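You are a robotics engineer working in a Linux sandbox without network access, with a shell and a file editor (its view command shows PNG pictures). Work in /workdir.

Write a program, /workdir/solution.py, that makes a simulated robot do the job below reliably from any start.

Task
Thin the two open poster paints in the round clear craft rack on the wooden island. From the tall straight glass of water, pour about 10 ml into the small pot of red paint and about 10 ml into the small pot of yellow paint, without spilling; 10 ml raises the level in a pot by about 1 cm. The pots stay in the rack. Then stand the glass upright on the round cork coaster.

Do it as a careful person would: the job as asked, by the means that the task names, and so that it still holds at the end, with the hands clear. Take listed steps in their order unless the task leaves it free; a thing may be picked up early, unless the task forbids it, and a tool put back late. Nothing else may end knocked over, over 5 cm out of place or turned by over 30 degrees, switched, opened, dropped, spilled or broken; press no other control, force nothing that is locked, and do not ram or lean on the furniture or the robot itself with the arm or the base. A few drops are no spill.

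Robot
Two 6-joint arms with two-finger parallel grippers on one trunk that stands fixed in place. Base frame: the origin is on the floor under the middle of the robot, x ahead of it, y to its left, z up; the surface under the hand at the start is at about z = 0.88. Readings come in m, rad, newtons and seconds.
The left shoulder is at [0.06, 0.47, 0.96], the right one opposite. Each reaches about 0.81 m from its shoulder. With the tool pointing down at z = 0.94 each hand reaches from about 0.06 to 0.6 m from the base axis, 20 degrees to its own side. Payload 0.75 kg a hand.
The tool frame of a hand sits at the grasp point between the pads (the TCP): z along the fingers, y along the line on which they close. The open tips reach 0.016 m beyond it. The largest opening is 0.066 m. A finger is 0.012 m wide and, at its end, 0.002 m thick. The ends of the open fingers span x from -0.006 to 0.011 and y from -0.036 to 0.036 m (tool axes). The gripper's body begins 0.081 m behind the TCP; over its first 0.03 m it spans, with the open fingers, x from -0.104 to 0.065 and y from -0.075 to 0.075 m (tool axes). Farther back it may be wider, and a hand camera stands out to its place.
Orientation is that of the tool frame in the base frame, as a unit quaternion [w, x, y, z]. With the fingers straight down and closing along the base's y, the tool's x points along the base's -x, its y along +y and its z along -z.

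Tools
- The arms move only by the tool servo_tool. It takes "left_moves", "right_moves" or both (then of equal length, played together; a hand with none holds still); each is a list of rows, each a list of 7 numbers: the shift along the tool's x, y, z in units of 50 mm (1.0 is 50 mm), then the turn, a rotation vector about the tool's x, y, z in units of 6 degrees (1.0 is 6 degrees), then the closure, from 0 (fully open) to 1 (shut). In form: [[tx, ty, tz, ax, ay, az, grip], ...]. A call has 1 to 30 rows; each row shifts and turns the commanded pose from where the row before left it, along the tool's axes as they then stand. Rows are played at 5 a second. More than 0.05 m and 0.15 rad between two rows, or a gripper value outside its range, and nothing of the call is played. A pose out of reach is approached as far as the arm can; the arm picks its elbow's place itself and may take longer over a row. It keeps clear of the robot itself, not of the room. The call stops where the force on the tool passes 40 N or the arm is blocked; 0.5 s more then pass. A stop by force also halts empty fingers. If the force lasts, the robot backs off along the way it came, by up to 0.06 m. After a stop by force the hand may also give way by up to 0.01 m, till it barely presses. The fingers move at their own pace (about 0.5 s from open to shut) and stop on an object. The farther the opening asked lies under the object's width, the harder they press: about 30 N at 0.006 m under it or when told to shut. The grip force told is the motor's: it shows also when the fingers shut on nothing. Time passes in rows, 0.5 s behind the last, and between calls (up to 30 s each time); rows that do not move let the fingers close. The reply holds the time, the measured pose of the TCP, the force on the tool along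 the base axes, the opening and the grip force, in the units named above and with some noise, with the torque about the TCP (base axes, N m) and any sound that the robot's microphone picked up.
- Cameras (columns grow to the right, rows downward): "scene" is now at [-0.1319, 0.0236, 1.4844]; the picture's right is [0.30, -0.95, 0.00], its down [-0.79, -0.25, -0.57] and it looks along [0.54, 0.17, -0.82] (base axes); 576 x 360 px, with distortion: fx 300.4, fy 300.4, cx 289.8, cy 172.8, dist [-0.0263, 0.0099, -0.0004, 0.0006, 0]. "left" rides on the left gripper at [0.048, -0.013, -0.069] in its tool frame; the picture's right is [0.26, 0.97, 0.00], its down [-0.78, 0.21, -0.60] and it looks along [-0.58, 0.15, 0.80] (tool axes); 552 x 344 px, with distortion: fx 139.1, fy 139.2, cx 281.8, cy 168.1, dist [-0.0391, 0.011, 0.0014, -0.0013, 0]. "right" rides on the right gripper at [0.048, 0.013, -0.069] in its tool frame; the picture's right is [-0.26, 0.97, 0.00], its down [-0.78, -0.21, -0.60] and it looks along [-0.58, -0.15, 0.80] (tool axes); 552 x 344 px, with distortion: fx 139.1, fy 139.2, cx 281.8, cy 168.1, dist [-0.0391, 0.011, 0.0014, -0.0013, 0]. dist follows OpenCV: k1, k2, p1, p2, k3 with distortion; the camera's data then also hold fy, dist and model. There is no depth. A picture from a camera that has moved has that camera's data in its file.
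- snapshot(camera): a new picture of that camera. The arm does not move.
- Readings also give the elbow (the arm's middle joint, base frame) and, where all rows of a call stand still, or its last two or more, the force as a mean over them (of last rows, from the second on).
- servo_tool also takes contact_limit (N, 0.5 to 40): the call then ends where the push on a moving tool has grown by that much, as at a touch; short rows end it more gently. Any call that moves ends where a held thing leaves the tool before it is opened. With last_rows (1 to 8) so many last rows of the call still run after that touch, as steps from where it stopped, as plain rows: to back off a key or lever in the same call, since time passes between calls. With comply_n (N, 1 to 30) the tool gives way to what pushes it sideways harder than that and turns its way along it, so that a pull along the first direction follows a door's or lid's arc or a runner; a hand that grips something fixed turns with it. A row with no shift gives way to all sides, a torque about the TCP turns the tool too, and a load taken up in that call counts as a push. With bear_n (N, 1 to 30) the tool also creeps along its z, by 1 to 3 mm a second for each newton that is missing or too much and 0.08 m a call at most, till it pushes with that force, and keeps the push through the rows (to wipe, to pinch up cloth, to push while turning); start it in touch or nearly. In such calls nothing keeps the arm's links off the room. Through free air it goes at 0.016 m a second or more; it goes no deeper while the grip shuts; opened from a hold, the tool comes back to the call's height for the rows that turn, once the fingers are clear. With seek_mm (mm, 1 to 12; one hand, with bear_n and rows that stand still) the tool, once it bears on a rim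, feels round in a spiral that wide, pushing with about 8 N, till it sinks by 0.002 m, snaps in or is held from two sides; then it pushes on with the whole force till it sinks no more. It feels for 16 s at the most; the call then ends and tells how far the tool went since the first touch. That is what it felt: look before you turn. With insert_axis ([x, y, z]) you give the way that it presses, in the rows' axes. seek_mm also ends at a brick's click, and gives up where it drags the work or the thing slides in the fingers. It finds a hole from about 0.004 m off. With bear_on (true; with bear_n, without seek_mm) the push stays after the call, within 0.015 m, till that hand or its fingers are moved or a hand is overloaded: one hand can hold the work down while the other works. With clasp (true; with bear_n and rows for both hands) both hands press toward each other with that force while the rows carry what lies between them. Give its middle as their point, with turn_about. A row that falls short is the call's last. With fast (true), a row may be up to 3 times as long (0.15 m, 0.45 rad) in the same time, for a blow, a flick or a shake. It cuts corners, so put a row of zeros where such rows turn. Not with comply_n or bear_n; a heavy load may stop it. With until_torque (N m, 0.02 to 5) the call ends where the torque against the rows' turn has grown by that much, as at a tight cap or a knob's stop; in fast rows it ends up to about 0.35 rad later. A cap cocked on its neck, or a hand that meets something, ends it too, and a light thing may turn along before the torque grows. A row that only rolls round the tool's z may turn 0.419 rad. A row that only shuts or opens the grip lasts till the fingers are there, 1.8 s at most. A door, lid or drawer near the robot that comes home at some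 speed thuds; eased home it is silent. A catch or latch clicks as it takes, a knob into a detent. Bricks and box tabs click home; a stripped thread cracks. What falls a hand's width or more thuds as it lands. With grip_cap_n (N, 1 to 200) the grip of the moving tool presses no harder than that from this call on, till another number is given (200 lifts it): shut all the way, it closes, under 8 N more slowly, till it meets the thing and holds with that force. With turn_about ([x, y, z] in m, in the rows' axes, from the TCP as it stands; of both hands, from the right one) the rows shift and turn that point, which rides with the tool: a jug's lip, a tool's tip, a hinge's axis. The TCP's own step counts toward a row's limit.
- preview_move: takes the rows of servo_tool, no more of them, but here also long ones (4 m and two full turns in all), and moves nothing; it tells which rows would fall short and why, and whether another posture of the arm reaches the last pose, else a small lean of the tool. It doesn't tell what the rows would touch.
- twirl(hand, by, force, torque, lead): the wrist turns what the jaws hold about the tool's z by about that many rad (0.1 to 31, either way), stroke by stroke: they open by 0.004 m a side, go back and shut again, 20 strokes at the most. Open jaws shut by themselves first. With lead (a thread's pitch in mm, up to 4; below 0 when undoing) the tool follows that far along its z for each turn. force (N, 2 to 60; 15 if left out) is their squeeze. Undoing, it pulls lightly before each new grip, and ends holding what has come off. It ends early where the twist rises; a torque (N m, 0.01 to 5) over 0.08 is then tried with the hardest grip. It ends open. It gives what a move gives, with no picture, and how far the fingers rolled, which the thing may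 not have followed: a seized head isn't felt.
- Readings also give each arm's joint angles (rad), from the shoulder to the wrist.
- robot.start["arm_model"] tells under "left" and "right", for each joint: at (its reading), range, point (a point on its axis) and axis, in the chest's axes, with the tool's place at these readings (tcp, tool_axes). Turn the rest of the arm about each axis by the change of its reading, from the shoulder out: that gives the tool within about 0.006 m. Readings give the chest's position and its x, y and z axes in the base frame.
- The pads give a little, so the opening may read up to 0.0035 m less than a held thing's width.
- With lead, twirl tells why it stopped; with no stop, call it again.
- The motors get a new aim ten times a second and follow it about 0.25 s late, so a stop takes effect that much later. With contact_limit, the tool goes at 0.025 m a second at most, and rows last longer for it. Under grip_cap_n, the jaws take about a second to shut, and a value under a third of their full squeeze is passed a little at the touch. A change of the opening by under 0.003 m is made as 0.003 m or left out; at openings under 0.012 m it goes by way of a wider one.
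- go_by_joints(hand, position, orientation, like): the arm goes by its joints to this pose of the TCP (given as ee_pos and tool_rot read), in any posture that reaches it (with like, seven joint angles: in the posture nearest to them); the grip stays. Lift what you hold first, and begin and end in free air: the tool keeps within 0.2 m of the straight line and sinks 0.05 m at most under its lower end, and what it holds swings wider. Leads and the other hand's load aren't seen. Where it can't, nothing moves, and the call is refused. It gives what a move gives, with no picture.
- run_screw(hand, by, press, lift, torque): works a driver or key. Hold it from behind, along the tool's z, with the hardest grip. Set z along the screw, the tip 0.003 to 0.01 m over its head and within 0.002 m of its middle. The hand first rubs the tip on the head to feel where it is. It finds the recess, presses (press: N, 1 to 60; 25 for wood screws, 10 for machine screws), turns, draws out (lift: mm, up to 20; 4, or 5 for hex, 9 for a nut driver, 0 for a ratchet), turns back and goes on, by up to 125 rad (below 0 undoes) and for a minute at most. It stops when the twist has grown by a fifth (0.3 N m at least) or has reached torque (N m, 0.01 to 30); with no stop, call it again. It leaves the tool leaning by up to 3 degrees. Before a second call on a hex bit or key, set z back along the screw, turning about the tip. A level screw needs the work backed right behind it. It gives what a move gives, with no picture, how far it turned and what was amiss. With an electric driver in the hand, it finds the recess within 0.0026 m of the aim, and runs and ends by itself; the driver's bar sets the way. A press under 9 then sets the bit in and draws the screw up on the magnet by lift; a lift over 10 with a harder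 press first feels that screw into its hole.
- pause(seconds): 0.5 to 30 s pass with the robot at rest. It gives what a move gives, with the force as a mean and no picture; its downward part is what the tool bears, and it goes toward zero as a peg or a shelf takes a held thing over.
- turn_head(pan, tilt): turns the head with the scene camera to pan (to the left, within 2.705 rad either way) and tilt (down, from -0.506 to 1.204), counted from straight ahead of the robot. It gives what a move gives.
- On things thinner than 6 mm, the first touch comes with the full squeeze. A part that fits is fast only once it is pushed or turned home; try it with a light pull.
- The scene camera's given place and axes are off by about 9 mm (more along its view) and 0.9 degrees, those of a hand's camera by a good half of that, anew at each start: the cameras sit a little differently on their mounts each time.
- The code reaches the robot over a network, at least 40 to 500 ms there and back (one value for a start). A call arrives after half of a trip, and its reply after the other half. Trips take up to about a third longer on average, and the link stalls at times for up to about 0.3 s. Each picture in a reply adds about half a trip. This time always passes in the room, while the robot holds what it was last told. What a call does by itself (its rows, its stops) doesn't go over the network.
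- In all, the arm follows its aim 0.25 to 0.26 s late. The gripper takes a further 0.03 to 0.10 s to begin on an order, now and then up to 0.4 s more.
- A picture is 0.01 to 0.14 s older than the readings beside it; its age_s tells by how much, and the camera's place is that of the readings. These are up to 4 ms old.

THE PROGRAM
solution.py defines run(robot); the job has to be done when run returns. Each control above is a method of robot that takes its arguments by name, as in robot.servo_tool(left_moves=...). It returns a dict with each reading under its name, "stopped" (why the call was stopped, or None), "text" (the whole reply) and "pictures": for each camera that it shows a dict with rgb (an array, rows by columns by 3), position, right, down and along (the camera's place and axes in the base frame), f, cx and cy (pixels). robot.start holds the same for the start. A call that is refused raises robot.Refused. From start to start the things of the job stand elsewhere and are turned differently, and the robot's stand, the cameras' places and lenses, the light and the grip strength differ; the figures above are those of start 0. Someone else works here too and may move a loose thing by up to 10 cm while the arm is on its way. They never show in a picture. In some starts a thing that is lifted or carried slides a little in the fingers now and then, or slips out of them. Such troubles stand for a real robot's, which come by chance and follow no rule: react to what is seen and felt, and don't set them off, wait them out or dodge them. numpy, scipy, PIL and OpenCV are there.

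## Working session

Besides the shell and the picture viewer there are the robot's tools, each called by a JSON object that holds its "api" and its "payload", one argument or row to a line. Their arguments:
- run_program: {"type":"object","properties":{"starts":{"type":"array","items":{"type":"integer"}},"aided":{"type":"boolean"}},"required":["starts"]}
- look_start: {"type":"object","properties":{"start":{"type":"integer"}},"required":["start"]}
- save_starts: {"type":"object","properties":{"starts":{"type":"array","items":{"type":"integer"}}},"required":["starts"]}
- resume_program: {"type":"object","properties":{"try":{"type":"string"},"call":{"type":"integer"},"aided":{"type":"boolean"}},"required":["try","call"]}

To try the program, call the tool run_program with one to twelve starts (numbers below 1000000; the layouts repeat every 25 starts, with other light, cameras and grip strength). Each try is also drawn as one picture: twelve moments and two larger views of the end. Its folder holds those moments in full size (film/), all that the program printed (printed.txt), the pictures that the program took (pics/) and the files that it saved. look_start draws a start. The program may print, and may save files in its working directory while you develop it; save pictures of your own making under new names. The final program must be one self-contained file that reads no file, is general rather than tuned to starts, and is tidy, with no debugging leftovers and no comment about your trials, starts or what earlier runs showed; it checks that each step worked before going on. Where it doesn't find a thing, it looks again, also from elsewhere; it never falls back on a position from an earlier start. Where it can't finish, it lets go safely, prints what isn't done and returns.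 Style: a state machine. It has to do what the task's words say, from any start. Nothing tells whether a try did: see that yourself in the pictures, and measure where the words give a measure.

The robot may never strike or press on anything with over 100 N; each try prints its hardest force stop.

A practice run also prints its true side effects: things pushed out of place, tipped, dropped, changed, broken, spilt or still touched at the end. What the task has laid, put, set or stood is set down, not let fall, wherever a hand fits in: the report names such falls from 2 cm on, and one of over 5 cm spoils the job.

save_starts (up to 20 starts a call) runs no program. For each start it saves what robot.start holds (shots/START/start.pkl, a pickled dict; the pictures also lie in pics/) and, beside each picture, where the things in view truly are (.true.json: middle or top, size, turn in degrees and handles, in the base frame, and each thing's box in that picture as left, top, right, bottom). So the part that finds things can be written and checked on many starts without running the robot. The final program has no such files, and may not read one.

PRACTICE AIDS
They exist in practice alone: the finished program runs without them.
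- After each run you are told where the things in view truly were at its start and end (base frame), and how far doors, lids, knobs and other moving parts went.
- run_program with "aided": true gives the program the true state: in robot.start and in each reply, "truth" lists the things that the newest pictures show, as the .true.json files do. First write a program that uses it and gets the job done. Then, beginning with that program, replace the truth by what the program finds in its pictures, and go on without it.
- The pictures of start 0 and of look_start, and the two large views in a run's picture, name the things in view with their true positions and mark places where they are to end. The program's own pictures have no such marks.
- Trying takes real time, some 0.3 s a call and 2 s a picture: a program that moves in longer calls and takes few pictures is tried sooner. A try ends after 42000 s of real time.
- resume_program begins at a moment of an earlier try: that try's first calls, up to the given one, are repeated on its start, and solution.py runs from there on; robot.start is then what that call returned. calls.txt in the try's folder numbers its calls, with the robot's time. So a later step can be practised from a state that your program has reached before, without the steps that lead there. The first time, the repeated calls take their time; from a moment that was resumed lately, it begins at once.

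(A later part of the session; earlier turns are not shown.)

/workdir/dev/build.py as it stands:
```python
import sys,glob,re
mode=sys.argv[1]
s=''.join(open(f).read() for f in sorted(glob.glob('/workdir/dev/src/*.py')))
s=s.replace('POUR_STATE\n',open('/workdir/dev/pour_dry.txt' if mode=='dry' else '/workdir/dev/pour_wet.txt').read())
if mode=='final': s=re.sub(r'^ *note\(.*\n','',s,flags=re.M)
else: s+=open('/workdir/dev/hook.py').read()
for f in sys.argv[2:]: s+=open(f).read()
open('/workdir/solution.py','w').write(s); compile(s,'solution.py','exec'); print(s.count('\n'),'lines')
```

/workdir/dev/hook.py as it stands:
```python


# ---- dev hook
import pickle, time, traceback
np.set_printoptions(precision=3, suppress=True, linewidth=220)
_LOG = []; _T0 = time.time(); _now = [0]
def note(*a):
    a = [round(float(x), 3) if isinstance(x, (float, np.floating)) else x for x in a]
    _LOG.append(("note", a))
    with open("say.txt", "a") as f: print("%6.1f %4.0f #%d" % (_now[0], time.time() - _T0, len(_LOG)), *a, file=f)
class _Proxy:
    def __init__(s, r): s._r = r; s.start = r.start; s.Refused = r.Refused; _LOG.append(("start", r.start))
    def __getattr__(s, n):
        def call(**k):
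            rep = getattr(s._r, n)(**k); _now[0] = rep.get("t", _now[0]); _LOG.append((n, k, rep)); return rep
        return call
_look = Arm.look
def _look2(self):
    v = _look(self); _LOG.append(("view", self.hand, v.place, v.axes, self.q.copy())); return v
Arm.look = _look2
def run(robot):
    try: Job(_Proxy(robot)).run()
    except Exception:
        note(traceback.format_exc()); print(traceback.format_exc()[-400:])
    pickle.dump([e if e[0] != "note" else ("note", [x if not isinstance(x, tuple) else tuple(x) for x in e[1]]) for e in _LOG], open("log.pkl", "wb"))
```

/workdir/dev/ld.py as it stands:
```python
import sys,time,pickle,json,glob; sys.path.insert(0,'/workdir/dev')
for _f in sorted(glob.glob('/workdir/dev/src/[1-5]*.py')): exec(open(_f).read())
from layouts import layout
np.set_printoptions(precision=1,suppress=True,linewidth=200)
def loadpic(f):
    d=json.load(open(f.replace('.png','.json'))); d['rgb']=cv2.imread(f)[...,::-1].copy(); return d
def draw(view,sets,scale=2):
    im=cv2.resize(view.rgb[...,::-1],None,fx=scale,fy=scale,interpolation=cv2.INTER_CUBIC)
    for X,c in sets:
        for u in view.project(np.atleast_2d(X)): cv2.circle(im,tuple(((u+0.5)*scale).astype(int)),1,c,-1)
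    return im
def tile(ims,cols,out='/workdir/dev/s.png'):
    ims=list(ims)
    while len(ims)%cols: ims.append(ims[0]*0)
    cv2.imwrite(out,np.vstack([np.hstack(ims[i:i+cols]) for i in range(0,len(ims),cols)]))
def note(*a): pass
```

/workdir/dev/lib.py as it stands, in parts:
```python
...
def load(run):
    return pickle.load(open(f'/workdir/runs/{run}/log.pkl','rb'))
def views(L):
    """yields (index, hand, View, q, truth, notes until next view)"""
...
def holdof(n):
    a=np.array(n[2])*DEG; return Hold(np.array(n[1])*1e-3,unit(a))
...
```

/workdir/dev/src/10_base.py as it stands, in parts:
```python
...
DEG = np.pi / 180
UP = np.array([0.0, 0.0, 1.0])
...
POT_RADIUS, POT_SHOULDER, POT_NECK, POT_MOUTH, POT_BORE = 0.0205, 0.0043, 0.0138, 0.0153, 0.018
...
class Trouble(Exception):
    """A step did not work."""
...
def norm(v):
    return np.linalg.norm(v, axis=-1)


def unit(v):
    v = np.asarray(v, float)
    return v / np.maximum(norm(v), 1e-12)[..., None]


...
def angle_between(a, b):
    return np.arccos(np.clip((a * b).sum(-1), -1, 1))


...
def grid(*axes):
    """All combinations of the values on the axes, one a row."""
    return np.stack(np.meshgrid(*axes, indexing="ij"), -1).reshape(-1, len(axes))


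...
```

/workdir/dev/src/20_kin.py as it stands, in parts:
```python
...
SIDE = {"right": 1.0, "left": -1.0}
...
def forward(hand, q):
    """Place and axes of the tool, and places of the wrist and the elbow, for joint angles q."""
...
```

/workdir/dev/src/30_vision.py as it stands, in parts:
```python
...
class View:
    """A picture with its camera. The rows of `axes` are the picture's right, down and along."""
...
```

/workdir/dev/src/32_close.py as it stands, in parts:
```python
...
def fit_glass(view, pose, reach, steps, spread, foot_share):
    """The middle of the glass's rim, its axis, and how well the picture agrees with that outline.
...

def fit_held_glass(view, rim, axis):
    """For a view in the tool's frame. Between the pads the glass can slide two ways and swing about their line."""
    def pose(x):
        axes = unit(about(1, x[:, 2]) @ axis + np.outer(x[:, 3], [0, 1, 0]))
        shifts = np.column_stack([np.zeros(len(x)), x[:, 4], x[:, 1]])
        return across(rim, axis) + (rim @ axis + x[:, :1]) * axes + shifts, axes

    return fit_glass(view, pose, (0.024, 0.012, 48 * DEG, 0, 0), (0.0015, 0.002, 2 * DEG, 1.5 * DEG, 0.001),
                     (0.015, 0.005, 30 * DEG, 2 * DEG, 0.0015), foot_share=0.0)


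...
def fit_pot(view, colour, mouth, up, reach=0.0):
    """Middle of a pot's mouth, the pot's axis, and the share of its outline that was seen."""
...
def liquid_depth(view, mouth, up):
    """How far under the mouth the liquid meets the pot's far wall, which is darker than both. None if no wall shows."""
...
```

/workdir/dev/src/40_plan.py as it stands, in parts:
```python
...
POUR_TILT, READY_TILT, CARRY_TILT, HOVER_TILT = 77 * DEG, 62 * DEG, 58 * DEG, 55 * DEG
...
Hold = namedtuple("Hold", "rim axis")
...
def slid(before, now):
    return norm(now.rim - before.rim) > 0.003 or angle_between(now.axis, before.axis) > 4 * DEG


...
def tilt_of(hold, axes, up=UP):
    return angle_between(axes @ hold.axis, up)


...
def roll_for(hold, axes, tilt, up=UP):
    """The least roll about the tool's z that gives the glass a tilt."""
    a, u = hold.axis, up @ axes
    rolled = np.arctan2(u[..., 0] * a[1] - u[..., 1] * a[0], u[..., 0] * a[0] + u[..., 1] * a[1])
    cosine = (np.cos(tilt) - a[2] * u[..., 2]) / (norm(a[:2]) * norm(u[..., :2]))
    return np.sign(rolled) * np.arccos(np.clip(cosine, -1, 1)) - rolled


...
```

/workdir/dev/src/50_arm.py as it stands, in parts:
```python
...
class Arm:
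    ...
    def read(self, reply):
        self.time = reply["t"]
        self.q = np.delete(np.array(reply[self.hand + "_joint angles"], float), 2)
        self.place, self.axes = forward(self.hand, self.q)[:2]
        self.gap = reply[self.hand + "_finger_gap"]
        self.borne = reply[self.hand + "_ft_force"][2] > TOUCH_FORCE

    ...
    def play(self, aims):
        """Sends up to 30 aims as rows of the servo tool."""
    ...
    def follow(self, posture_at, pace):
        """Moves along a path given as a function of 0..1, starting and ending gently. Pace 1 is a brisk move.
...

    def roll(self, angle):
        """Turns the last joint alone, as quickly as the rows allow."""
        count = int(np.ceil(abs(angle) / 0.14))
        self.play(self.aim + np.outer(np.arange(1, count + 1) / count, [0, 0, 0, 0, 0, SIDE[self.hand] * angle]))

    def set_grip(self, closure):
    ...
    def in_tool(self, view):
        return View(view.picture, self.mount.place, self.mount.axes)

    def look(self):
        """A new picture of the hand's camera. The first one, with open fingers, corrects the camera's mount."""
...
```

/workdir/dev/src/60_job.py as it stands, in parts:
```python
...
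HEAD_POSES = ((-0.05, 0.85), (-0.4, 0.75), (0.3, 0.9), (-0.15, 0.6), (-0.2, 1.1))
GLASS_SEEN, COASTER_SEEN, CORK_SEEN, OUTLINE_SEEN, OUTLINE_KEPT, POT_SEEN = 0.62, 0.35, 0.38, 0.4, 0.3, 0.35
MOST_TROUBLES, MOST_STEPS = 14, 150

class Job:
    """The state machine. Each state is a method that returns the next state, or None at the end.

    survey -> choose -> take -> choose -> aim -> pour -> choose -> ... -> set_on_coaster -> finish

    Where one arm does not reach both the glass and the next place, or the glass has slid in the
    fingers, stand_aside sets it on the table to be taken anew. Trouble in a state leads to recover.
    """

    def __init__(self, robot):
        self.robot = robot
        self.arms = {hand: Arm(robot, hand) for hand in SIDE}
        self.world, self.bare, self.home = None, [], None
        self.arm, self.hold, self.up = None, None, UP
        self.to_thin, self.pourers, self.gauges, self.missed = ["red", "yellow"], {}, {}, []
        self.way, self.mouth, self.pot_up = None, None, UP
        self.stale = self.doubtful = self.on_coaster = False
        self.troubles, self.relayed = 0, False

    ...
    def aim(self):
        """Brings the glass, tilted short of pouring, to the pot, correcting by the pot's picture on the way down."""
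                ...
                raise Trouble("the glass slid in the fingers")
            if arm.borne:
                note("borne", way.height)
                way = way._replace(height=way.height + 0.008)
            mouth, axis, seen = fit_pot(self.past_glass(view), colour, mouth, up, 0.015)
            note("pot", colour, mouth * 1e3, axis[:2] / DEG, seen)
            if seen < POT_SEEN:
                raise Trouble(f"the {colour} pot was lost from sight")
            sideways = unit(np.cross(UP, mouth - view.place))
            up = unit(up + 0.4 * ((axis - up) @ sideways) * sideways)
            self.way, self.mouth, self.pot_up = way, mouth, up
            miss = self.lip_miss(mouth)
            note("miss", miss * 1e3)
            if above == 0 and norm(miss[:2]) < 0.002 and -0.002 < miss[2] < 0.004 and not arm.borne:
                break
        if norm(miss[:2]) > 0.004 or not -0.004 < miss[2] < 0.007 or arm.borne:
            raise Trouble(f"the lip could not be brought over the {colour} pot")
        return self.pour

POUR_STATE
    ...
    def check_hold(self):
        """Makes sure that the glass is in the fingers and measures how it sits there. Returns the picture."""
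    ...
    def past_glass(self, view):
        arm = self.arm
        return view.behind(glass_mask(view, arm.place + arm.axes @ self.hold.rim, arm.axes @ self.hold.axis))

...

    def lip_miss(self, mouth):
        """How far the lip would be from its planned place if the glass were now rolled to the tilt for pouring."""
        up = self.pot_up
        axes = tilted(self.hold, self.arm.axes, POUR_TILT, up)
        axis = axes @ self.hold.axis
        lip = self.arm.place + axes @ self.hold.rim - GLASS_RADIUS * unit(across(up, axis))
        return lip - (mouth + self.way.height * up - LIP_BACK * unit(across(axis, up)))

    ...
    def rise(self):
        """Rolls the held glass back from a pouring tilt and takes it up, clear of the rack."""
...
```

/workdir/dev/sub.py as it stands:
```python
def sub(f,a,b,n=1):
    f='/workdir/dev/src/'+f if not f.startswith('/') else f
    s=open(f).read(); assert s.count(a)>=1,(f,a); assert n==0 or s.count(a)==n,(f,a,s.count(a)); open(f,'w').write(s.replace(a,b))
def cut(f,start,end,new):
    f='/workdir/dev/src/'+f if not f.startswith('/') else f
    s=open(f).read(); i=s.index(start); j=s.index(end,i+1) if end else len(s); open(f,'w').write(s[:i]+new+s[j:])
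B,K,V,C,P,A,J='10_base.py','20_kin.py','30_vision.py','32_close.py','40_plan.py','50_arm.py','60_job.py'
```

```bash
cd /workdir; python - <<'E'
import pickle
L=pickle.load(open('/workdir/runs/014_start9/log.pkl','rb'))
print(type(L),len(L))
for e in L[-8:]: print(type(e), [ (type(x).__name__, list(x.keys())[:6] if isinstance(x,dict) else str(x)[:60]) for x in (e if not isinstance(e,dict) else e.values())])
E
tail -45 runs/014_start9/say.txt | cut -c1-200; grep -n "pour\|0.5" runs/014_start9/solution.py | tail -20 | cut -c1-180
```

```text
<class 'list'> 64
<class 'tuple'> [('str', 'move'), ('dict', ['stopped', 'text', 't', 'left_ee_pos', 'left_tool_rot', 'left_ft_force']), ('dict', ['left', 'right'])]
<class 'tuple'> [('str', 'snap'), ('dict', ['stopped', 'text', 'taken', 'truth', 'pictures']), ('dict', ['left', 'right'])]
<class 'tuple'> [('str', 'move'), ('dict', ['stopped', 'text', 't', 'left_ee_pos', 'left_tool_rot', 'left_ft_force']), ('dict', ['left', 'right'])]
<class 'tuple'> [('str', 'snap'), ('dict', ['stopped', 'text', 'taken', 'truth', 'pictures']), ('dict', ['left', 'right'])]
<class 'tuple'> [('str', 'move'), ('dict', ['stopped', 'text', 't', 'left_ee_pos', 'left_tool_rot', 'left_ft_force']), ('dict', ['left', 'right'])]
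<class 'tuple'> [('str', 'snap'), ('dict', ['stopped', 'text', 'taken', 'truth', 'pictures']), ('dict', ['left', 'right'])]
<class 'tuple'> [('str', 'snap'), ('dict', ['stopped', 'text', 'taken', 'truth', 'pictures']), ('dict', ['left', 'right'])]
<class 'tuple'> [('str', 'snap'), ('dict', ['stopped', 'text', 'taken', 'truth', 'pictures']), ('dict', ['left', 'right'])]
move t 67.2 real 212 dp [ -0.9  -2.1 -10.6] qc [ 0.7434  0.3099  1.7752 -1.8834 -1.0154 -0.5532] e [  0.6  13.1   8.8 -10.6   4.4 -24.8] gap 0.0589
3 (array([-6.8,  1.4, 14.6]), np.float64(70.74)) [{'name': 'tall glass', 'centre': [0.263, -0.047, 0.962], 'size': [0.064, 0.062, 0.15], 'yaw': -82.0, 'tilt': 71, 'foot_top_z': [0.901, 1.024]}]
move t 68.1 real 231 dp [ -1.   -2.1 -10.9] qc [ 0.7434  0.3099  1.7752 -1.8834 -1.0154 -0.5357] e [  0.6  13.1   8.8 -10.6   4.4 -23.3] gap 0.0589
4 (array([-7.,  1., 14.]), np.float64(71.68)) [{'name': 'tall glass', 'centre': [0.263, -0.047, 0.963], 'size': [0.064, 0.062, 0.15], 'yaw': -82.0, 'tilt': 72, 'foot_top_z': [0.903, 1.023]}]
move t 68.9 real 250 dp [ -1.1  -2.1 -11. ] qc [ 0.7434  0.3099  1.7752 -1.8834 -1.0154 -0.5182] e [  0.6  13.1   8.8 -10.6   4.4 -24.8] gap 0.0589
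5 (array([-7.2,  0.6, 13.5]), np.float64(72.46)) [{'name': 'tall glass', 'centre': [0.262, -0.047, 0.964], 'size': [0.064, 0.062, 0.15], 'yaw': -82.0, 'tilt': 73, 'foot_top_z': [0.904, 1.023]}]
move t 69.8 real 269 dp [ -1.1  -2.2 -11.1] qc [ 0.7434  0.3099  1.7752 -1.8834 -1.0154 -0.5008] e [  0.6  13.1   9.8 -10.6   4.4 -23.2] gap 0.0589
6 (array([-7.7,  0.1, 12.5]), np.float64(73.44)) [{'name': 'tall glass', 'centre': [0.262, -0.046, 0.964], 'size': [0.064, 0.062, 0.15], 'yaw': -82.0, 'tilt': 74, 'foot_top_z': [0.906, 1.023]}]
move t 70.6 real 291 dp [ -1.   -2.  -10.9] qc [ 0.7434  0.3099  1.7752 -1.8834 -1.0154 -0.4929] e [  0.6  13.1   9.8  -8.6   4.4 -24.1] gap 0.0589
7 (array([-7.8,  0. , 12.5]), np.float64(73.83)) [{'name': 'tall glass', 'centre': [0.262, -0.046, 0.965], 'size': [0.064, 0.062, 0.15], 'yaw': -82.0, 'tilt': 74, 'foot_top_z': [0.907, 1.023]}]
move t 71.4 real 314 dp [ -1.  -2. -11.] qc [ 0.7434  0.3099  1.7752 -1.8834 -1.0154 -0.4851] e [  0.6  13.1   9.8  -6.6   4.4 -20.9] gap 0.0589
8 (array([-7.9, -0. , 12.4]), np.float64(74.42)) [{'name': 'tall glass', 'centre': [0.262, -0.046, 0.965], 'size': [0.064, 0.062, 0.15], 'yaw': -83.0, 'tilt': 75, 'foot_top_z': [0.908, 1.023]}]
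move t 72.3 real 337 dp [ -1.1  -1.9 -11.1] qc [ 0.7434  0.3099  1.7752 -1.8834 -1.0154 -0.4772] e [  0.6  13.1   9.8  -6.6   4.4 -18.8] gap 0.0589
9 (array([-8.1, -0.2, 12.1]), np.float64(74.91)) [{'name': 'tall glass', 'centre': [0.262, -0.045, 0.965], 'size': [0.064, 0.062, 0.15], 'yaw': -83.0, 'tilt': 76, 'foot_top_z': [0.909, 1.022]}]
move t 73.1 real 359 dp [ -1.1  -1.9 -11.2] qc [ 0.7434  0.3099  1.7752 -1.8834 -1.0154 -0.4694] e [  0.6  15.1   9.8  -6.6   4.4 -24.6] gap 0.0589
10 (array([-8.1, -0.3, 11.1]), np.float64(75.11)) [{'name': 'tall glass', 'centre': [0.261, -0.045, 0.965], 'size': [0.064, 0.062, 0.15], 'yaw': -83.0, 'tilt': 76, 'foot_top_z': [0.909, 1.022]}]
move t 74.0 real 383 dp [ -1.2  -1.9 -11.4] qc [ 0.7434  0.3099  1.7752 -1.8834 -1.0154 -0.4615] e [  0.6  15.1   9.8  -6.6   4.4 -23.5] gap 0.0589
11 (array([-8.3, -0.4, 10.8]), np.float64(75.55)) [{'name': 'tall glass', 'centre': [0.261, -0.045, 0.966], 'size': [0.064, 0.062, 0.15], 'yaw': -83.0, 'tilt': 76, 'foot_top_z': [0.909, 1.022]}]
move t 74.8 real 406 dp [ -1.   -2.1 -11.4] qc [ 0.7434  0.3099  1.7752 -1.8834 -1.0154 -0.4537] e [  0.6  15.1   9.8  -6.6   4.4 -21.3] gap 0.0589
12 (array([-8.4, -0.6, 10.5]), np.float64(76.04)) [{'name': 'tall glass', 'centre': [0.261, -0.045, 0.966], 'size': [0.064, 0.062, 0.15], 'yaw': -83.0, 'tilt': 77, 'foot_top_z': [0.91, 1.022]}]
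move t 75.6 real 429 dp [ -1.1  -2.2 -11.6] qc [ 0.7434  0.3099  1.7752 -1.8834 -1.0154 -0.4458] e [  0.6  15.1   9.8  -6.6   4.4 -29.2] gap 0.0589
13 (array([-8.4, -0.6, 10.5]), np.float64(76.04)) [{'name': 'tall glass', 'centre': [0.261, -0.045, 0.966], 'size': [0.064, 0.062, 0.15], 'yaw': -83.0, 'tilt': 77, 'foot_top_z': [0.91, 1.021]}]
move t 76.5 real 453 dp [ -1.1  -2.2 -11.7] qc [ 0.7434  0.3099  1.7752 -1.8834 -1.0154 -0.438 ] e [  0.6  15.1   9.8  -6.6   4.4 -26. ] gap 0.0589
14 (array([-8.6, -0.9, 10.2]), np.float64(76.57)) [{'name': 'tall glass', 'centre': [0.261, -0.045, 0.966], 'size': [0.064, 0.062, 0.15], 'yaw': -83.0, 'tilt': 77, 'foot_top_z': [0.911, 1.021]}]
move t 77.3 real 477 dp [ -1.   -2.2 -11.8] qc [ 0.7434  0.3099  1.7752 -1.8834 -1.0154 -0.4301] e [  0.6  15.1   9.8  -6.6   4.4 -21.9] gap 0.0589
15 (array([-8.8, -1.1,  9.8]), np.float64(77.16)) [{'name': 'tall glass', 'centre': [0.261, -0.045, 0.966], 'size': [0.064, 0.062, 0.15], 'yaw': -83.0, 'tilt': 78, 'foot_top_z': [0.912, 1.021]}]
move t 78.2 real 518 dp [ -1.   -2.2 -11.9] qc [ 0.7434  0.3099  1.7752 -1.8834 -1.0154 -0.4223] e [  0.6  15.1   9.8  -6.6   4.4 -17.7] gap 0.0589
16 (array([-9. , -1.3,  9.4]), np.float64(77.74)) [{'name': 'tall glass', 'centre': [0.261, -0.044, 0.967], 'size': [0.064, 0.062, 0.15], 'yaw': -84.0, 'tilt': 78, 'foot_top_z': [0.913, 1.021]}]
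move t 79.0 real 561 dp [ -1.2  -2.  -12. ] qc [ 0.7434  0.3099  1.7752 -1.8834 -1.0154 -0.4144] e [  0.6  15.1   9.8  -6.6   4.4 -25.6] gap 0.0589
17 (array([-9. , -1.3,  9.4]), np.float64(77.74)) [{'name': 'tall glass', 'centre': [0.261, -0.044, 0.967], 'size': [0.064, 0.062, 0.15], 'yaw': -84.0, 'tilt': 78, 'foot_top_z': [0.913, 1.021]}]
move t 79.8 real 609 dp [ -1.3  -2.2 -12.4] qc [ 0.7434  0.3099  1.7752 -1.8834 -1.0154 -0.4065] e [  0.6  15.1   9.8 -10.6   4.4 -15.5] gap 0.0589
18 (array([-9.4, -2. ,  8.4]), np.float64(78.51)) [{'name': 'tall glass', 'centre': [0.26, -0.044, 0.967], 'size': [0.064, 0.062, 0.15], 'yaw': -84.0, 'tilt': 79, 'foot_top_z': [0.914, 1.02]}]
move t 80.7 real 658 dp [ -2.   -2.  -13.1] qc [ 0.7434  0.3099  1.7752 -1.8834 -1.0154 -0.3987] e [  1.6  15.1  11.8 -10.6   6.4 -23.3] gap 0.0589
19 (array([-9.9, -2. ,  7.7]), np.float64(78.54)) [{'name': 'tall glass', 'centre': [0.26, -0.044, 0.966], 'size': [0.064, 0.062, 0.15], 'yaw': -84.0, 'tilt': 79, 'foot_top_z': [0.913, 1.019]}]
move t 81.5 real 707 dp [ -2.   -1.9 -13.1] qc [ 0.7434  0.3099  1.7752 -1.8834 -1.0154 -0.3908] e [  1.6  15.1  13.8  -6.6   6.4 -28.2] gap 0.0589
20 (array([-10.3,  -2.1,   7.4]), np.float64(78.89)) [{'name': 'tall glass', 'centre': [0.26, -0.044, 0.967], 'size': [0.064, 0.062, 0.15], 'yaw': -84.0, 'tilt': 79, 'foot_top_z': [0.914, 1.019]}]
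move t 82.4 real 756 dp [ -2.1  -2.  -13.4] qc [ 0.7434  0.3099  1.7752 -1.8834 -1.0154 -0.383 ] e [  1.6  16.1  13.8  -8.6   6.4 -18. ] gap 0.0589
21 (array([-10.7,  -2.6,   6.1]), np.float64(79.76)) [{'name': 'tall glass', 'centre': [0.259, -0.044, 0.967], 'size': [0.064, 0.062, 0.15], 'yaw': -84.0, 'tilt': 80, 'foot_top_z': [0.915, 1.019]}]
move t 83.2 real 806 dp [ -1.7  -1.8 -13.6] qc [ 0.7434  0.3099  1.7752 -1.8834 -1.0154 -0.3751] e [  1.6  16.1  11.8  -8.6  10.4 -24.9] gap 0.0589
22 (array([-9.5, -2.2,  6.6]), np.float64(79.59)) [{'name': 'tall glass', 'centre': [0.26, -0.043, 0.967], 'size': [0.064, 0.062, 0.15], 'yaw': -84.0, 'tilt': 80, 'foot_top_z': [0.915, 1.019]}]
move t 84.1 real 858 dp [ -1.6  -1.6 -13.4] qc [ 0.7434  0.3099  1.7752 -1.8834 -1.0154 -0.3673] e [  1.6  16.1  13.8  -6.6  10.4 -28.7] gap 0.0589
23 (array([-9.9, -2.5,  6. ]), np.float64(79.93)) [{'name': 'tall glass', 'centre': [0.26, -0.043, 0.967], 'size': [0.064, 0.062, 0.15], 'yaw': -84.0, 'tilt': 80, 'foot_top_z': [0.916, 1.019]}]
move t 84.9 real 914 dp [ -1.6  -1.6 -13.5] qc [ 0.7434  0.3099  1.7752 -1.8834 -1.0154 -0.3594] e [  1.6  16.1  13.8  -6.6  10.4 -19.6] gap 0.0589
24 (array([-10.3,  -2.9,   5.6]), np.float64(80.75)) [{'name': 'tall glass', 'centre': [0.26, -0.043, 0.968], 'size': [0.064, 0.062, 0.15], 'yaw': -84.0, 'tilt': 81, 'foot_top_z': [0.917, 1.019]}]
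move t 86.2 real 1007 dp [ -2.   -1.8 -13.6] qc [ 0.7434  0.3099  1.7752 -1.8834 -1.0154 -0.5689] e [  3.6  16.1  11.8  -8.6   8.4 -10.1] gap 0.0589
48:LO=np.array([-3.05,-1.81,0.035,-3.05,-1.83,-3.05]); HI=np.array([3.05,1.22,3.10,3.05,2.19,3.05])
80:def settle(g,h,p,R,n=6,tol=0.0015,**kw):
119:    return offs[i]+(offs[1]-offs[0])*np.clip(0.5*(a-c)/np.minimum(a-2*b+c,-1e-9),-1,1),b
129:    s=SIDE[h]; al=unit([-0.5774,-0.1535*s,0.802]); ri=unit([-0.2567*s,0.9665,0]); ri=unit(ri-(ri@al)*al)
178:def pour_pose(lip,phi,tilt,beta,side,Rg,tg):
212:    u=np.full(len(th),0.5)
256:PROF=np.array([0.0205,0.0043,0.0138,0.0153])
270:        up,dn=q-q0>0.0025,q-q0<-0.0025
272:    def reach(s,p,R,tries=3,tol=0.0015):
278:            s.move(np.where(d>0.002,qt-s.lo,np.where(d<-0.002,qt-s.hi,s.qc)),int(max(2,err/0.005,np.abs(d).max()/0.03)))
279:Rg0=Rot.from_matrix(np.array([[0.2555,0.0292,0.9664],[0.0075,-0.9996,0.0283],[0.9668,0.,-0.2556]])).as_matrix(); tg0=np.array([-0.1192,-0.0062,0.0265])
280:mnt=(np.array([0.0487,0.0155,-0.0692]),Rot.from_matrix([[-0.2549,0.967,-0.0034],[-0.7829,-0.2084,-0.5862],[-0.5676,-0.1467,0.8101]]).as_matrix())
281:a=unit([0.963,0.003,-0.27]); n=unit(np.array([0,0,1.])-a[2]*a); Rg=np.column_stack([n,np.cross(a,n),a]); tg=np.array([0.0278,0.0005,-0.0133])-0.15*a
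287:    g.cmd[h]=pour_pose(np.array([0.341,-0.032,0.995]),10,64,25,1,Rg0,tg0)
290:    for k,extra in enumerate((0.015,0.005,0,0,0)):
292:        p,R=pour_pose(P-0.008*u+[0,0,0.013+extra],phi,77,28,1,Rg,tg)
```

```bash
cd /workdir; cat > dev/src/45_dose.py <<'E'
# ---------------------------------------------------------------- dosing, in millilitres and seconds

DOSE, LEAST_DOSE = 9.5, 7.8
ML_PER_RISE, ML_PER_TILT = 1e6 * np.pi * POT_BORE ** 2, 9.1 / DEG
EARLIEST_TILT, LAST_TILT = 71 * DEG, 86 * DEG
RUN_OFF, MOST_FLOW, LEAST_FLOW = 0.0128, 2.4, 0.9
STEP_TIME, STEP_ACTS, RUNS_ON = 0.7, 0.4, 0.6


class Dose:
    """How much water a pot has got, and how fast more will follow.

    Tilting on from where the water reaches the lip lifts some of it above the lip, and this excess
    runs off at a rate that grows with its square. Many guesses at that tilt and at that rate are
    run along side by side and weighed by the level that is seen in the pot.
    """

    def __init__(self, given, tilt, time):
        self.onset, rates = grid(np.arange(EARLIEST_TILT, LAST_TILT + DEG, 0.03 * DEG), np.arange(-2, 3)).T
        self.rate, self.prior = RUN_OFF * 1.3 ** rates, 0.4 * rates ** 2
        self.given, self.misfit = np.full(len(rates), float(given)), np.zeros(len(rates))
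        self.tilt, self.time = tilt, time

    def excess(self, step=0.0):
        return np.maximum(ML_PER_TILT * (self.tilt + step - self.onset), 0)

    def run_off(self, excess, seconds):
        return excess - excess / (1 + self.rate * excess * seconds)

    def advance(self, time, tilt):
        """Runs the guesses on to a time, from which the glass has a new tilt."""
        more = self.run_off(self.excess(), max(time - self.time, 0))
        self.given, self.onset = self.given + more, self.onset + more / ML_PER_TILT
        self.tilt, self.time = tilt, max(time, self.time)

    def weigh(self, seen):
        miss = seen - self.given
        self.misfit = 0.8 * self.misfit + 4 * np.log1p(miss ** 2 / 0.75)
        self.given = self.given + 0.6 * np.clip(miss, -1.5, 1.5)

    def doubt(self):
        return self.misfit + self.prior - (self.misfit + self.prior).min()

    def expected(self, time):
        """What the pot will have got by a time if the tilt stays."""
        return np.average(self.given + self.run_off(self.excess(), time - self.time), weights=np.exp(-self.doubt() / 2))

    def step(self, cycle):
        """The largest step in tilt after which no likely guess runs too fast for one look in each `cycle` of seconds."""
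        flow = np.clip((DOSE - self.expected(self.time + cycle)) / (2 * cycle), LEAST_FLOW, MOST_FLOW)
        steps = (np.sqrt(flow / self.rate) / ML_PER_TILT + self.onset - self.tilt)[self.doubt() < 3]
        return min(steps.min(), 4 * DEG)


E
cat > dev/pour_wet.txt <<'E'
    def read_level(self):
        """With the glass rolled back, reads how much water the pot has got and decides whether it needs more."""
        colour, hold = self.to_thin[0], self.hold
        self.check_hold()
        depths = [depth for depth in (self.pot_level(self.arm.look()) for _ in range(3)) if depth is not None]
        note("level", colour, np.array(depths) * 1e3, self.given[colour])
        if len(depths) > 1:
            self.dry_depths.setdefault(colour, np.median(depths))
            self.given[colour] = ML_PER_RISE * (self.dry_depths[colour] - np.median(depths))
        elif self.given[colour] < LEAST_DOSE - 1:
            raise Trouble(f"the level in the {colour} pot does not show")
        if len(depths) > 1 and self.given[colour] < LEAST_DOSE:
            if self.pours[colour] < MOST_POURS:
                if slid(hold, self.hold) or norm(self.lip_miss(self.mouth)) > 0.008:
                    raise Trouble(f"the lip is no longer over the {colour} pot")
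                return self.pour
            self.missed.append(colour)
        print(f"The {colour} paint has got about {self.given[colour]:.1f} ml.")
        self.to_thin.pop(0)
        self.rise()
        return self.choose

    def pour(self):
        """Tilts the glass step by step, watching the level in the pot, and rolls it back in time for the dose."""
        arm, hold, up, colour = self.arm, self.hold, self.pot_up, self.to_thin[0]
        self.pours[colour] += 1
        arm.roll(roll_for(hold, arm.axes, READY_TILT + 3 * DEG, up))
        dose = Dose(self.given[colour], tilt_of(hold, arm.axes, up), arm.time)
        sense = np.sign(roll_for(hold, arm.axes, POUR_TILT, up))
        lags, gaps, wait = [], [0.5], 0.0
        try:
            while dose.tilt < LAST_TILT:
                gap, view = np.median(gaps[-3:]), arm.look()
                depth = self.pot_level(view)
                rim, axis, score = fit_held_glass(arm.in_tool(view), *hold, share=0.2)
                if depth is None or score < OUTLINE_KEPT or slid(hold, Hold(rim, axis)):
                    note("break", depth, score, rim * 1e3, axis / DEG)
                    break
                dose.advance(arm.time + 0.35 * gap - view.picture["age_s"], dose.tilt)
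                dose.weigh(ML_PER_RISE * (self.dry_depths[colour] - depth))
                ends = arm.time + gap + RUNS_ON + np.arange(0, STEP_TIME + gap + 0.2, 0.2)
                totals = np.array([dose.expected(end) for end in ends])
                note("cycle", dose.time, dose.tilt / DEG, depth * 1e3, totals[0], totals[-1],
                     dose.step(STEP_TIME + gap) / DEG, gap, score, self.lip_miss(self.mouth) * 1e3)
                if totals[-1] > DOSE:
                    wait = 0.2 * np.abs(totals - DOSE).argmin()
                    break
                lags.append(sense * arm.roll_lag())
                step, before = dose.step(STEP_TIME + gap) - (lags[-1] - np.median(lags)), arm.time
                arm.roll(sense * step if step > 0.15 * DEG else 0.0)
                dose.advance(arm.time - STEP_TIME + STEP_ACTS, tilt_of(hold, arm.axes, up))
                gaps.append(arm.time - before - STEP_TIME)
        finally:
            self.given[colour] = dose.expected(arm.time + gaps[-1] + RUNS_ON + wait)
            arm.roll(roll_for(hold, arm.axes, READY_TILT, up), wait)
            note("stopped", wait, self.given[colour])
        if dose.tilt >= LAST_TILT:
            self.pours[colour] = MOST_POURS
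        return self.read_level
E
python - <<'E'
exec(open('/workdir/dev/sub.py').read())
sub(A,'''    def roll(self, angle):
        """Turns the last joint alone, as quickly as the rows allow."""
        count = int(np.ceil(abs(angle) / 0.14))
        self.play(self.aim + np.outer(np.arange(1, count + 1) / count, [0, 0, 0, 0, 0, SIDE[self.hand] * angle]))
''','''    def roll(self, angle, wait=0.0):
        """Turns the last joint alone, as quickly as the rows allow, after a wait in seconds."""
        count = int(abs(angle) / 0.14) + 1
        shares = np.r_[np.zeros(round(wait / 0.2)), np.arange(1, count + 1) / count]
        self.play(self.aim + np.outer(shares, [0, 0, 0, 0, 0, SIDE[self.hand] * angle]))

    def roll_lag(self):
        """How far the last joint's aim is ahead of that joint."""
        return SIDE[self.hand] * (self.aim[5] - self.q[5])
''')
sub(C,'def fit_held_glass(view, rim, axis):','def fit_held_glass(view, rim, axis, share=1.0):')
sub(C,'''    return fit_glass(view, pose, (0.024, 0.012, 48 * DEG, 0, 0), (0.0015, 0.002, 2 * DEG, 1.5 * DEG, 0.001),
''','''    return fit_glass(view, pose, share * np.array([0.024, 0.012, 48 * DEG, 0, 0]), (0.0015, 0.002, 2 * DEG, 1.5 * DEG, 0.001),
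''')
sub(J,'''        self.to_thin, self.pourers, self.gauges, self.missed = ["red", "yellow"], {}, {}, []
''','''        self.to_thin, self.missed, self.pourers, self.dry_depths = ["red", "yellow"], [], {}, {}
        self.given, self.pours = dict.fromkeys(self.to_thin, 0.0), dict.fromkeys(self.to_thin, 0)
''')
sub(J,'MOST_TROUBLES, MOST_STEPS = 14, 150','MOST_TROUBLES, MOST_STEPS, MOST_POURS = 14, 150, 6')
sub(J,'''            sideways = unit(np.cross(UP, mouth - view.place))
            up = unit(up + 0.4 * ((axis - up) @ sideways) * sideways)
''','''            up = unit(up + 0.4 * (axis - up))
''')
sub(J,'''            raise Trouble(f"the lip could not be brought over the {colour} pot")
        return self.pour
''','''            raise Trouble(f"the lip could not be brought over the {colour} pot")
        return self.read_level
''')
sub(J,'''    def lip_miss(self, mouth):''','''    def pot_level(self, view):
        """Finds the pot under the lip anew and returns how far its liquid lies under its mouth, or None."""
        colour, view = self.to_thin[0], self.past_glass(view)
        self.mouth, _, seen = fit_pot(view, colour, self.mouth, self.pot_up)
        note("gauge", self.mouth * 1e3, _[:2] / DEG, seen)
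        if seen < POT_KEPT:
            raise Trouble(f"the {colour} pot was lost from sight")
        return liquid_depth(view, self.mouth, self.pot_up)

    def lip_miss(self, mouth):''')
sub(J,'GLASS_SEEN, COASTER_SEEN, CORK_SEEN, OUTLINE_SEEN, OUTLINE_KEPT, POT_SEEN = 0.62, 0.35, 0.38, 0.4, 0.3, 0.35',
 'GLASS_SEEN, COASTER_SEEN, CORK_SEEN = 0.62, 0.35, 0.38\nOUTLINE_SEEN, OUTLINE_KEPT, POT_SEEN, POT_KEPT = 0.4, 0.3, 0.33, 0.25')
sub(J,'survey -> choose -> take -> choose -> aim -> pour -> choose -> ... -> set_on_coaster -> finish','survey -> choose -> take -> choose -> aim -> read_level <-> pour, the same for the\n    second pot, then choose -> set_on_coaster -> finish')
E
python - <<'E'
exec(open('/workdir/dev/lib.py').read())
L=load('018_start12'); V_=views(L)
for i,h,v,q,T,N in V_:
    H=[n for n in N if n[0]=='hold']; P=[n for n in N if n[0]=='pot']
    if H and P:
        p,R=forward(h,q)[:2]; hd=holdof(H[0]); vt=View(v.picture,(v.place-p)@R,v.axes@R)
        t=time.process_time(); r=fit_held_glass(vt,*hd,share=0.2); print('%.3f'%(time.process_time()-t),(r[0]-hd.rim)*1e3,angle_between(r[1],hd.axis)/DEG,r[2],v.picture['age_s'])
E
```

```text
0.116 [ 0.  0. -0.] 0.010110820898303159 0.5428469739004597 0.126
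0.095 [-0.  -0.   0.1] 0.05169221227497818 0.5473496703867853 0.106
0.101 [ 0.   0.1 -0.1] 0.032294017545102104 0.5225218979045314 0.118
0.101 [-0.  -0.  -0.1] 0.07455682664899846 0.544568658150757 0.104
0.092 [ 0.1 -0.2 -0.2] 0.2397323769221164 0.5496898849853364 0.111
0.088 [ 0. -0. -0.] 0.09366536675975158 0.5728834016975997 0.125
0.086 [ 0.  -0.  -0.3] 0.28484509757265375 0.5420701014445639 0.113
0.097 [ 0.  -0.  -0.1] 0.06575368226382557 0.5582395314079689 0.114
0.090 [ 0.1 -0.  -0.1] 0.1563640915843296 0.557926020607113 0.127
0.092 [ 0.  -0.  -0.1] 0.024977517012513682 0.5610090816762021 0.104
```

```bash
cd /workdir; sed -i 's/elif self.given\[colour\] < LEAST_DOSE - 1:/elif self.given[colour] < DOSE \/ 3:/' dev/pour_wet.txt
cat > dev/dsim.py <<'E'
exec(open('/workdir/dev/ld.py').read())
for a in sys.argv[1:]: exec(a)
def sim(seed,trip):
    rng=np.random.default_rng(seed); on=rng.uniform(74,80); c=0.0128*np.exp(0.3*rng.normal()); K=9.1*np.exp(.08*rng.normal())
    S=dict(t=0.,V=0.,tilt=65.)
    hist=[(0,0.)]
    def adv(t):
        while S['t']<t:
            E=max(K*(S['tilt']-on)-S['V'],0); S['V']+=c*E*E*0.02; S['t']+=0.02; hist.append((S['t'],S['V']))
    dose=Dose(0,65*DEG,0.); aim=65+1.3; now=0.; lags,gaps,wait=[],[0.5],0; off=0.3*rng.normal(); n=0
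    tr=lambda: trip*(1+rng.exponential(0.2))+(rng.random()<0.05)*0.3
    while dose.tilt<LAST_TILT:
        n+=1; gap=np.median(gaps[-3:]); age=rng.uniform(.01,.14); t1=now+tr(); adv(t1); H=np.array(hist); seen=np.interp(t1-age,H[:,0],H[:,1]); ta=t1+1.5*tr()+0.2
        if seen>8.9: break
        seen+=0.3*rng.normal()+off*(seen>0.5)
        dose.advance(now+0.35*gap-age,dose.tilt); dose.weigh(seen)
        ends=now+gap+RUNS_ON+np.arange(0,STEP_TIME+gap+.2,.2); totals=np.array([dose.expected(e) for e in ends])
        if totals[-1]>DOSE: wait=0.2*np.abs(totals-DOSE).argmin(); break
        lags.append((aim-S['tilt'])*DEG); step=dose.step(STEP_TIME+gap)-(lags[-1]-np.median(lags))
        if step>0.15*DEG: aim+=step/DEG
        adv(ta+0.4)
        if step>0.15*DEG and aim-S['tilt']>rng.uniform(1.45,1.75): S['tilt']=aim-rng.uniform(.9,1.45)
        gaps.append(ta-now); now=ta+0.7; dose.advance(now-0.3,S['tilt']*DEG)
    adv(ta+wait+0.6); return S['V'],S['t'],n
for trip in (0.05,0.25,0.5):
    R=np.array([sim(s,trip) for s in range(150)]); print(trip,'V pct',np.percentile(R[:,0],[0,2,16,50,84,98,100]),'time %.0f n %.0f'%tuple(R[:,1:].mean(0)))
E
time python dev/dsim.py
```

```text
0.05 V pct [ 8.2  8.8  9.3  9.5 10.  10.6 11.1] time 28 n 26
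0.25 V pct [ 8.7  8.9  9.2  9.5 10.  10.7 11.2] time 37 n 22
0.5 V pct [ 8.5  8.8  9.2  9.6 10.3 11.5 12.2] time 54 n 22
real	0m7.388s
user	0m7.529s
sys	0m0.052s
```

```bash
cd /workdir; cat > dev/x_low.py <<'E'
_rl = Job.read_level
def read_level(self):
    global DOSE, LEAST_DOSE
    DOSE, LEAST_DOSE = (7.0, 4.5) if self.to_thin[0] == "red" else (9.5, 7.8)
    return _rl(self)
Job.read_level = read_level
E
python dev/build.py wet dev/x_low.py
```

```text
1597 lines
```

{"api": "run_program", "payload": {
  "starts": [1,2,7,24],
  "aided": true
}}

```text
start 1: the program ran to its end; ended at 622 s after 479 calls; force stops 0; side effects: spilled 12 ml or g; something was spilt; picture: runs/019_start1/film.png
truly, at the start (base frame, m): tall glass middle [0.435, -0.085, 0.955], turned 63.0 degrees; poster paint pot middle [0.328, 0.208, 0.92], turned -90.0 degrees; poster paint pot middle [0.343, 0.07, 0.92], turned -90.0 degrees; coaster middle [0.617, -0.213, 0.883], turned -10.0 degrees; paint pot lid middle [0.312, 0.16, 0.951], turned -90.0 degrees; paint pot lid middle [0.319, 0.113, 0.951], turned -90.0 degrees; glue cap middle [0.42, 0.17, 1.029], turned -90.0 degrees; paint pot lid middle [0.361, 0.13, 0.951], turned -90.0 degrees; wooden craft stick middle [0.393, 0.077, 0.983], turned -90.0 degrees; glue cap middle [0.414, 0.238, 1.029], turned -90.0 degrees; wooden craft stick middle [0.404, 0.076, 0.983], turned -90.0 degrees; glue cap middle [0.45, 0.131, 1.023], turned -90.0 degrees; wooden craft stick middle [0.415, 0.075, 0.984], turned -90.0 degrees; poster paint pot middle [0.312, 0.16, 0.92], turned -90.0 degrees; poster paint pot middle [0.319, 0.113, 0.92], turned -90.0 degrees; wooden craft stick middle [0.426, 0.075,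 0.984], turned -90.0 degrees
truly, at the end (base frame, m): tall glass middle [0.606, -0.232, 0.961], turned 69.0 degrees; poster paint pot middle [0.33, 0.209, 0.92], turned -91.0 degrees; poster paint pot middle [0.342, 0.072, 0.92], turned -91.0 degrees; coaster middle [0.617, -0.213, 0.883], turned -10.0 degrees; glue cap middle [0.416, 0.238, 1.029], turned -91.0 degrees; paint pot lid middle [0.4, 0.41, 0.886], turned -90.0 degrees; paint pot lid middle [0.4, 0.35, 0.886], turned -90.0 degrees; glue cap middle [0.42, 0.17, 1.029], turned -91.0 degrees; craft glue bottle middle [0.416, 0.238, 0.954], turned -91.0 degrees; glue cap middle [0.45, 0.13, 1.023], turned -91.0 degrees; tacky glue bottle middle [0.42, 0.17, 0.956], turned -91.0 degrees; paint pot lid middle [0.312, 0.162, 0.951], turned -91.0 degrees
truly, parts that move: craft turntable turns from 0 (shut) to 360 (open) degrees: -0 at the start, -0 to -0 on the way, -0 at the end
The red paint has got about 3.2 ml.
aim: the glass slid in the fingers
read_level: the yellow pot was lost from sight
aim: the yellow pot was lost from sight
aim: the yellow pot was lost from sight
aim: the yellow pot was lost from sight
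The yellow paint has got about 7.7 ml.
Both paints are thinned and the glass is on the coaster.

start 2: the program ran to its end; ended at 473 s after 369 calls; force stops 0; side effects: spilled 11 ml or g; something was spilt; picture: runs/019_start2/film.png
truly, at the start (base frame, m): tall glass middle [0.389, 0.021, 0.955], turned -131.0 degrees; poster paint pot middle [0.414, 0.268, 0.92], turned 80.0 degrees; poster paint pot middle [0.412, 0.12, 0.92], turned -90.0 degrees; coaster middle [0.584, -0.081, 0.883], turned -68.0 degrees; paint pot lid middle [0.388, 0.163, 0.951], turned -90.0 degrees; paint pot lid middle [0.381, 0.21, 0.951], turned -90.0 degrees; paint pot lid middle [0.429, 0.18, 0.951], turned -90.0 degrees; wooden craft stick middle [0.462, 0.127, 0.983], turned -90.0 degrees; poster paint pot middle [0.388, 0.163, 0.92], turned -90.0 degrees; poster paint pot middle [0.381, 0.21, 0.92], turned -90.0 degrees; wooden craft stick middle [0.473, 0.126, 0.983], turned -90.0 degrees; glue cap middle [0.489, 0.22, 1.029], turned -90.0 degrees; wooden craft stick middle [0.484, 0.125, 0.984], turned -90.0 degrees; wooden craft stick middle [0.495, 0.125, 0.984], turned -90.0 degrees; poster paint pot middle [0.429, 0.18, 0.92], turned -90.0 degrees; art brush middle [0.484, 0.083, 0.967], turned -90.0 degrees
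truly, at the end (base frame, m): tall glass middle [0.388, 0.029, 0.955], turned -164.0 degrees; poster paint pot middle [0.414, 0.268, 0.92], turned 80.0 degrees; poster paint pot middle [0.412, 0.121, 0.92], turned -90.0 degrees; coaster middle [0.584, -0.081, 0.883], turned -68.0 degrees; glue cap middle [0.483, 0.288, 1.029], turned -90.0 degrees; glue cap middle [0.489, 0.22, 1.029], turned -90.0 degrees; paint pot lid middle [0.45, 0.46, 0.886], turned -90.0 degrees; paint pot lid middle [0.45, 0.4, 0.886], turned -90.0 degrees; craft glue bottle middle [0.483, 0.288, 0.954], turned -90.0 degrees; paint pot lid middle [0.381, 0.211, 0.951], turned -90.0 degrees; glue cap middle [0.519, 0.181, 1.023], turned -90.0 degrees; tacky glue bottle middle [0.489, 0.22, 0.956], turned -90.0 degrees; paint pot lid middle [0.429, 0.18, 0.951], turned -90.0 degrees; poster paint pot middle [0.381, 0.211, 0.92], turned -90.0 degrees; paint pot lid middle [0.388, 0.163, 0.951], turned -90.0 degrees; craft turntable middle [0.503, 0.194, 0.928], turned to -0.0 degrees (shut 0.0, open 360.0)
truly, parts that move: craft turntable turns from 0 (shut) to 360 (open) degrees: -0 at the start, -0 to -0 on the way, -0 at the end
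pour: the red pot was lost from sight
The red paint has got about 5.6 ml.
read_level: the lip is no longer over the yellow pot
aim: the yellow pot was lost from sight
aim: the yellow pot was lost from sight
aim: the yellow pot was lost from sight
aim: the yellow pot was lost from sight
aim: the yellow pot was lost from sight
aim: the yellow pot was lost from sight
aim: the yellow pot was lost from sight
aim: the yellow pot was lost from sight
aim: the yellow pot was lost from sight
aim: the yellow pot was lost from sight
aim: the yellow pot was lost from sight
aim: the yellow pot was lost from sight
Not done: the yellow paint has not got its 10 ml; the glass is not on the coaster

start 7: the program ran to its end; ended at 548 s after 301 calls; force stops 0; side effects: spilled 4 ml or g; something was spilt; picture: runs/019_start7/film.png
truly, at the start (base frame, m): tall glass middle [0.475, -0.211, 0.955], turned -56.0 degrees; poster paint pot middle [0.378, 0.08, 0.92], turned -90.0 degrees; poster paint pot middle [0.393, -0.058, 0.92], turned -90.0 degrees; coaster middle [0.594, -0.267, 0.883], turned 170.0 degrees; paint pot lid middle [0.35, 0.41, 0.886], turned -90.0 degrees; art brush middle [0.465, -0.095, 0.967], turned -90.0 degrees; paint pot lid middle [0.35, 0.35, 0.886], turned -90.0 degrees; wooden craft stick middle [0.443, -0.051, 0.983], turned -90.0 degrees; wooden craft stick middle [0.454, -0.052, 0.983], turned -90.0 degrees; wooden craft stick middle [0.465, -0.053, 0.984], turned -90.0 degrees; wooden craft stick middle [0.476, -0.053, 0.984], turned -90.0 degrees; paint pot lid middle [0.369, -0.015, 0.951], turned -90.0 degrees; paint pot lid middle [0.41, 0.002, 0.951], turned -90.0 degrees; poster paint pot middle [0.369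, -0.015, 0.92], turned -90.0 degrees; green pencil middle [0.51, -0.035, 0.971], turned -90.0 degrees; glue cap middle [0.5, 0.003, 1.023], turned -90.0 degrees
truly, at the end (base frame, m): tall glass middle [0.49, -0.254, 0.955], turned -49.0 degrees; poster paint pot middle [0.378, 0.08, 0.92], turned -90.0 degrees; poster paint pot middle [0.393, -0.058, 0.92], turned -90.0 degrees; coaster middle [0.594, -0.267, 0.883], turned 170.0 degrees; paint pot lid middle [0.35, 0.41, 0.886], turned -90.0 degrees; paint pot lid middle [0.35, 0.35, 0.886], turned -90.0 degrees; glue cap middle [0.464, 0.11, 1.029], turned -90.0 degrees
truly, parts that move: craft turntable turns from 0 (shut) to 360 (open) degrees: -0 at the start, -0 to -0 on the way, -0 at the end
read_level: the red pot was lost from sight
aim: the red pot was lost from sight
aim: the red pot was lost from sight
aim: the red pot was lost from sight
aim: the glass slid in the fingers
read_level: the red pot was lost from sight
aim: the red pot was lost from sight
aim: the red pot was lost from sight
aim: the red pot was lost from sight
aim: the red pot was lost from sight
aim: the red pot was lost from sight
aim: the red pot was lost from sight
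aim: the red pot was lost from sight
aim: the red pot was lost from sight
Not done: the red paint has not got its 10 ml; the yellow paint has not got its 10 ml; the glass is not on the coaster

start 24: the program ran to its end; ended at 265 s after 211 calls; force stops 0; side effects: spilled 4 ml or g; highball is still touched; something was spilt; picture: runs/019_start24/film.png
truly, at the start (base frame, m): tall glass middle [0.441, -0.027, 0.955], turned 92.0 degrees; poster paint pot middle [0.486, 0.269, 0.92], turned -82.0 degrees; poster paint pot middle [0.474, 0.12, 0.92], turned -90.0 degrees; coaster middle [0.469, -0.15, 0.883], turned 43.0 degrees; paint pot lid middle [0.45, 0.163, 0.951], turned -90.0 degrees; paint pot lid middle [0.443, 0.21, 0.951], turned -90.0 degrees; poster paint pot middle [0.45, 0.163, 0.92], turned -90.0 degrees; poster paint pot middle [0.443, 0.21, 0.92], turned -90.0 degrees; paint pot lid middle [0.491, 0.18, 0.951], turned -90.0 degrees; wooden craft stick middle [0.524, 0.127, 0.983], turned -90.0 degrees; wooden craft stick middle [0.535, 0.126, 0.983], turned -90.0 degrees; glue cap middle [0.551, 0.22, 1.029], turned -90.0 degrees; poster paint pot middle [0.491, 0.18, 0.92], turned -90.0 degrees; wooden craft stick middle [0.546, 0.125, 0.984], turned -90.0 degrees; art brush middle [0.546, 0.083, 0.967], turned -90.0 degrees; wooden craft stick middle [0.557, 0.125, 0.984], turned -90.0 degrees
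truly, at the end (base frame, m): tall glass middle [0.462, 0.0, 1.097], turned 85.0 degrees; poster paint pot middle [0.486, 0.269, 0.92], turned -82.0 degrees; poster paint pot middle [0.474, 0.12, 0.92], turned -90.0 degrees; coaster middle [0.469, -0.15, 0.883], turned 43.0 degrees; art brush middle [0.546, 0.083, 0.967], turned -90.0 degrees; wooden craft stick middle [0.524, 0.128, 0.982], turned -90.0 degrees; wooden craft stick middle [0.546, 0.126, 0.984], turned -90.0 degrees; wooden craft stick middle [0.557, 0.125, 0.984], turned -90.0 degrees; paint pot lid middle [0.45, 0.163, 0.951], turned -90.0 degrees; green pencil middle [0.591, 0.143, 0.971], turned -90.0 degrees; green pencil middle [0.605, 0.138, 0.968], turned -90.0 degrees; paint pot lid middle [0.491, 0.18, 0.951], turned -90.0 degrees; poster paint pot middle [0.45, 0.163, 0.92], turned -90.0 degrees; paint pot lid middle [0.443, 0.21, 0.951], turned -90.0 degrees; paper glue bottle middle [0.581, 0.181, 0.953], turned -90.0 degrees; tacky glue bottle middle [0.551, 0.22, 0.956], turned -90.0 degrees
truly, parts that move: craft turntable turns from 0 (shut) to 360 (open) degrees: -0 at the start, -0 to -0 on the way, -0 at the end
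read_level: the red pot was lost from sight
aim: the red pot was lost from sight
aim: the red pot was lost from sight
aim: the red pot was lost from sight
aim: the left arm fell behind its aim
aim: the left arm fell behind its aim
aim: row 1 steps farther than a row can; nothing moved
aim: row 1 steps farther than a row can; nothing moved
aim: row 1 steps farther than a row can; nothing moved
aim: row 1 steps farther than a row can; nothing moved
aim: row 1 steps farther than a row can; nothing moved
aim: row 1 steps farther than a row can; nothing moved
aim: row 1 steps farther than a row can; nothing moved
aim: row 1 steps farther than a row can; nothing moved
give_up: row 1 steps farther than a row can; nothing moved
Not done: the red paint has not got its 10 ml; the yellow paint has not got its 10 ml; the glass is not on the coaster
```

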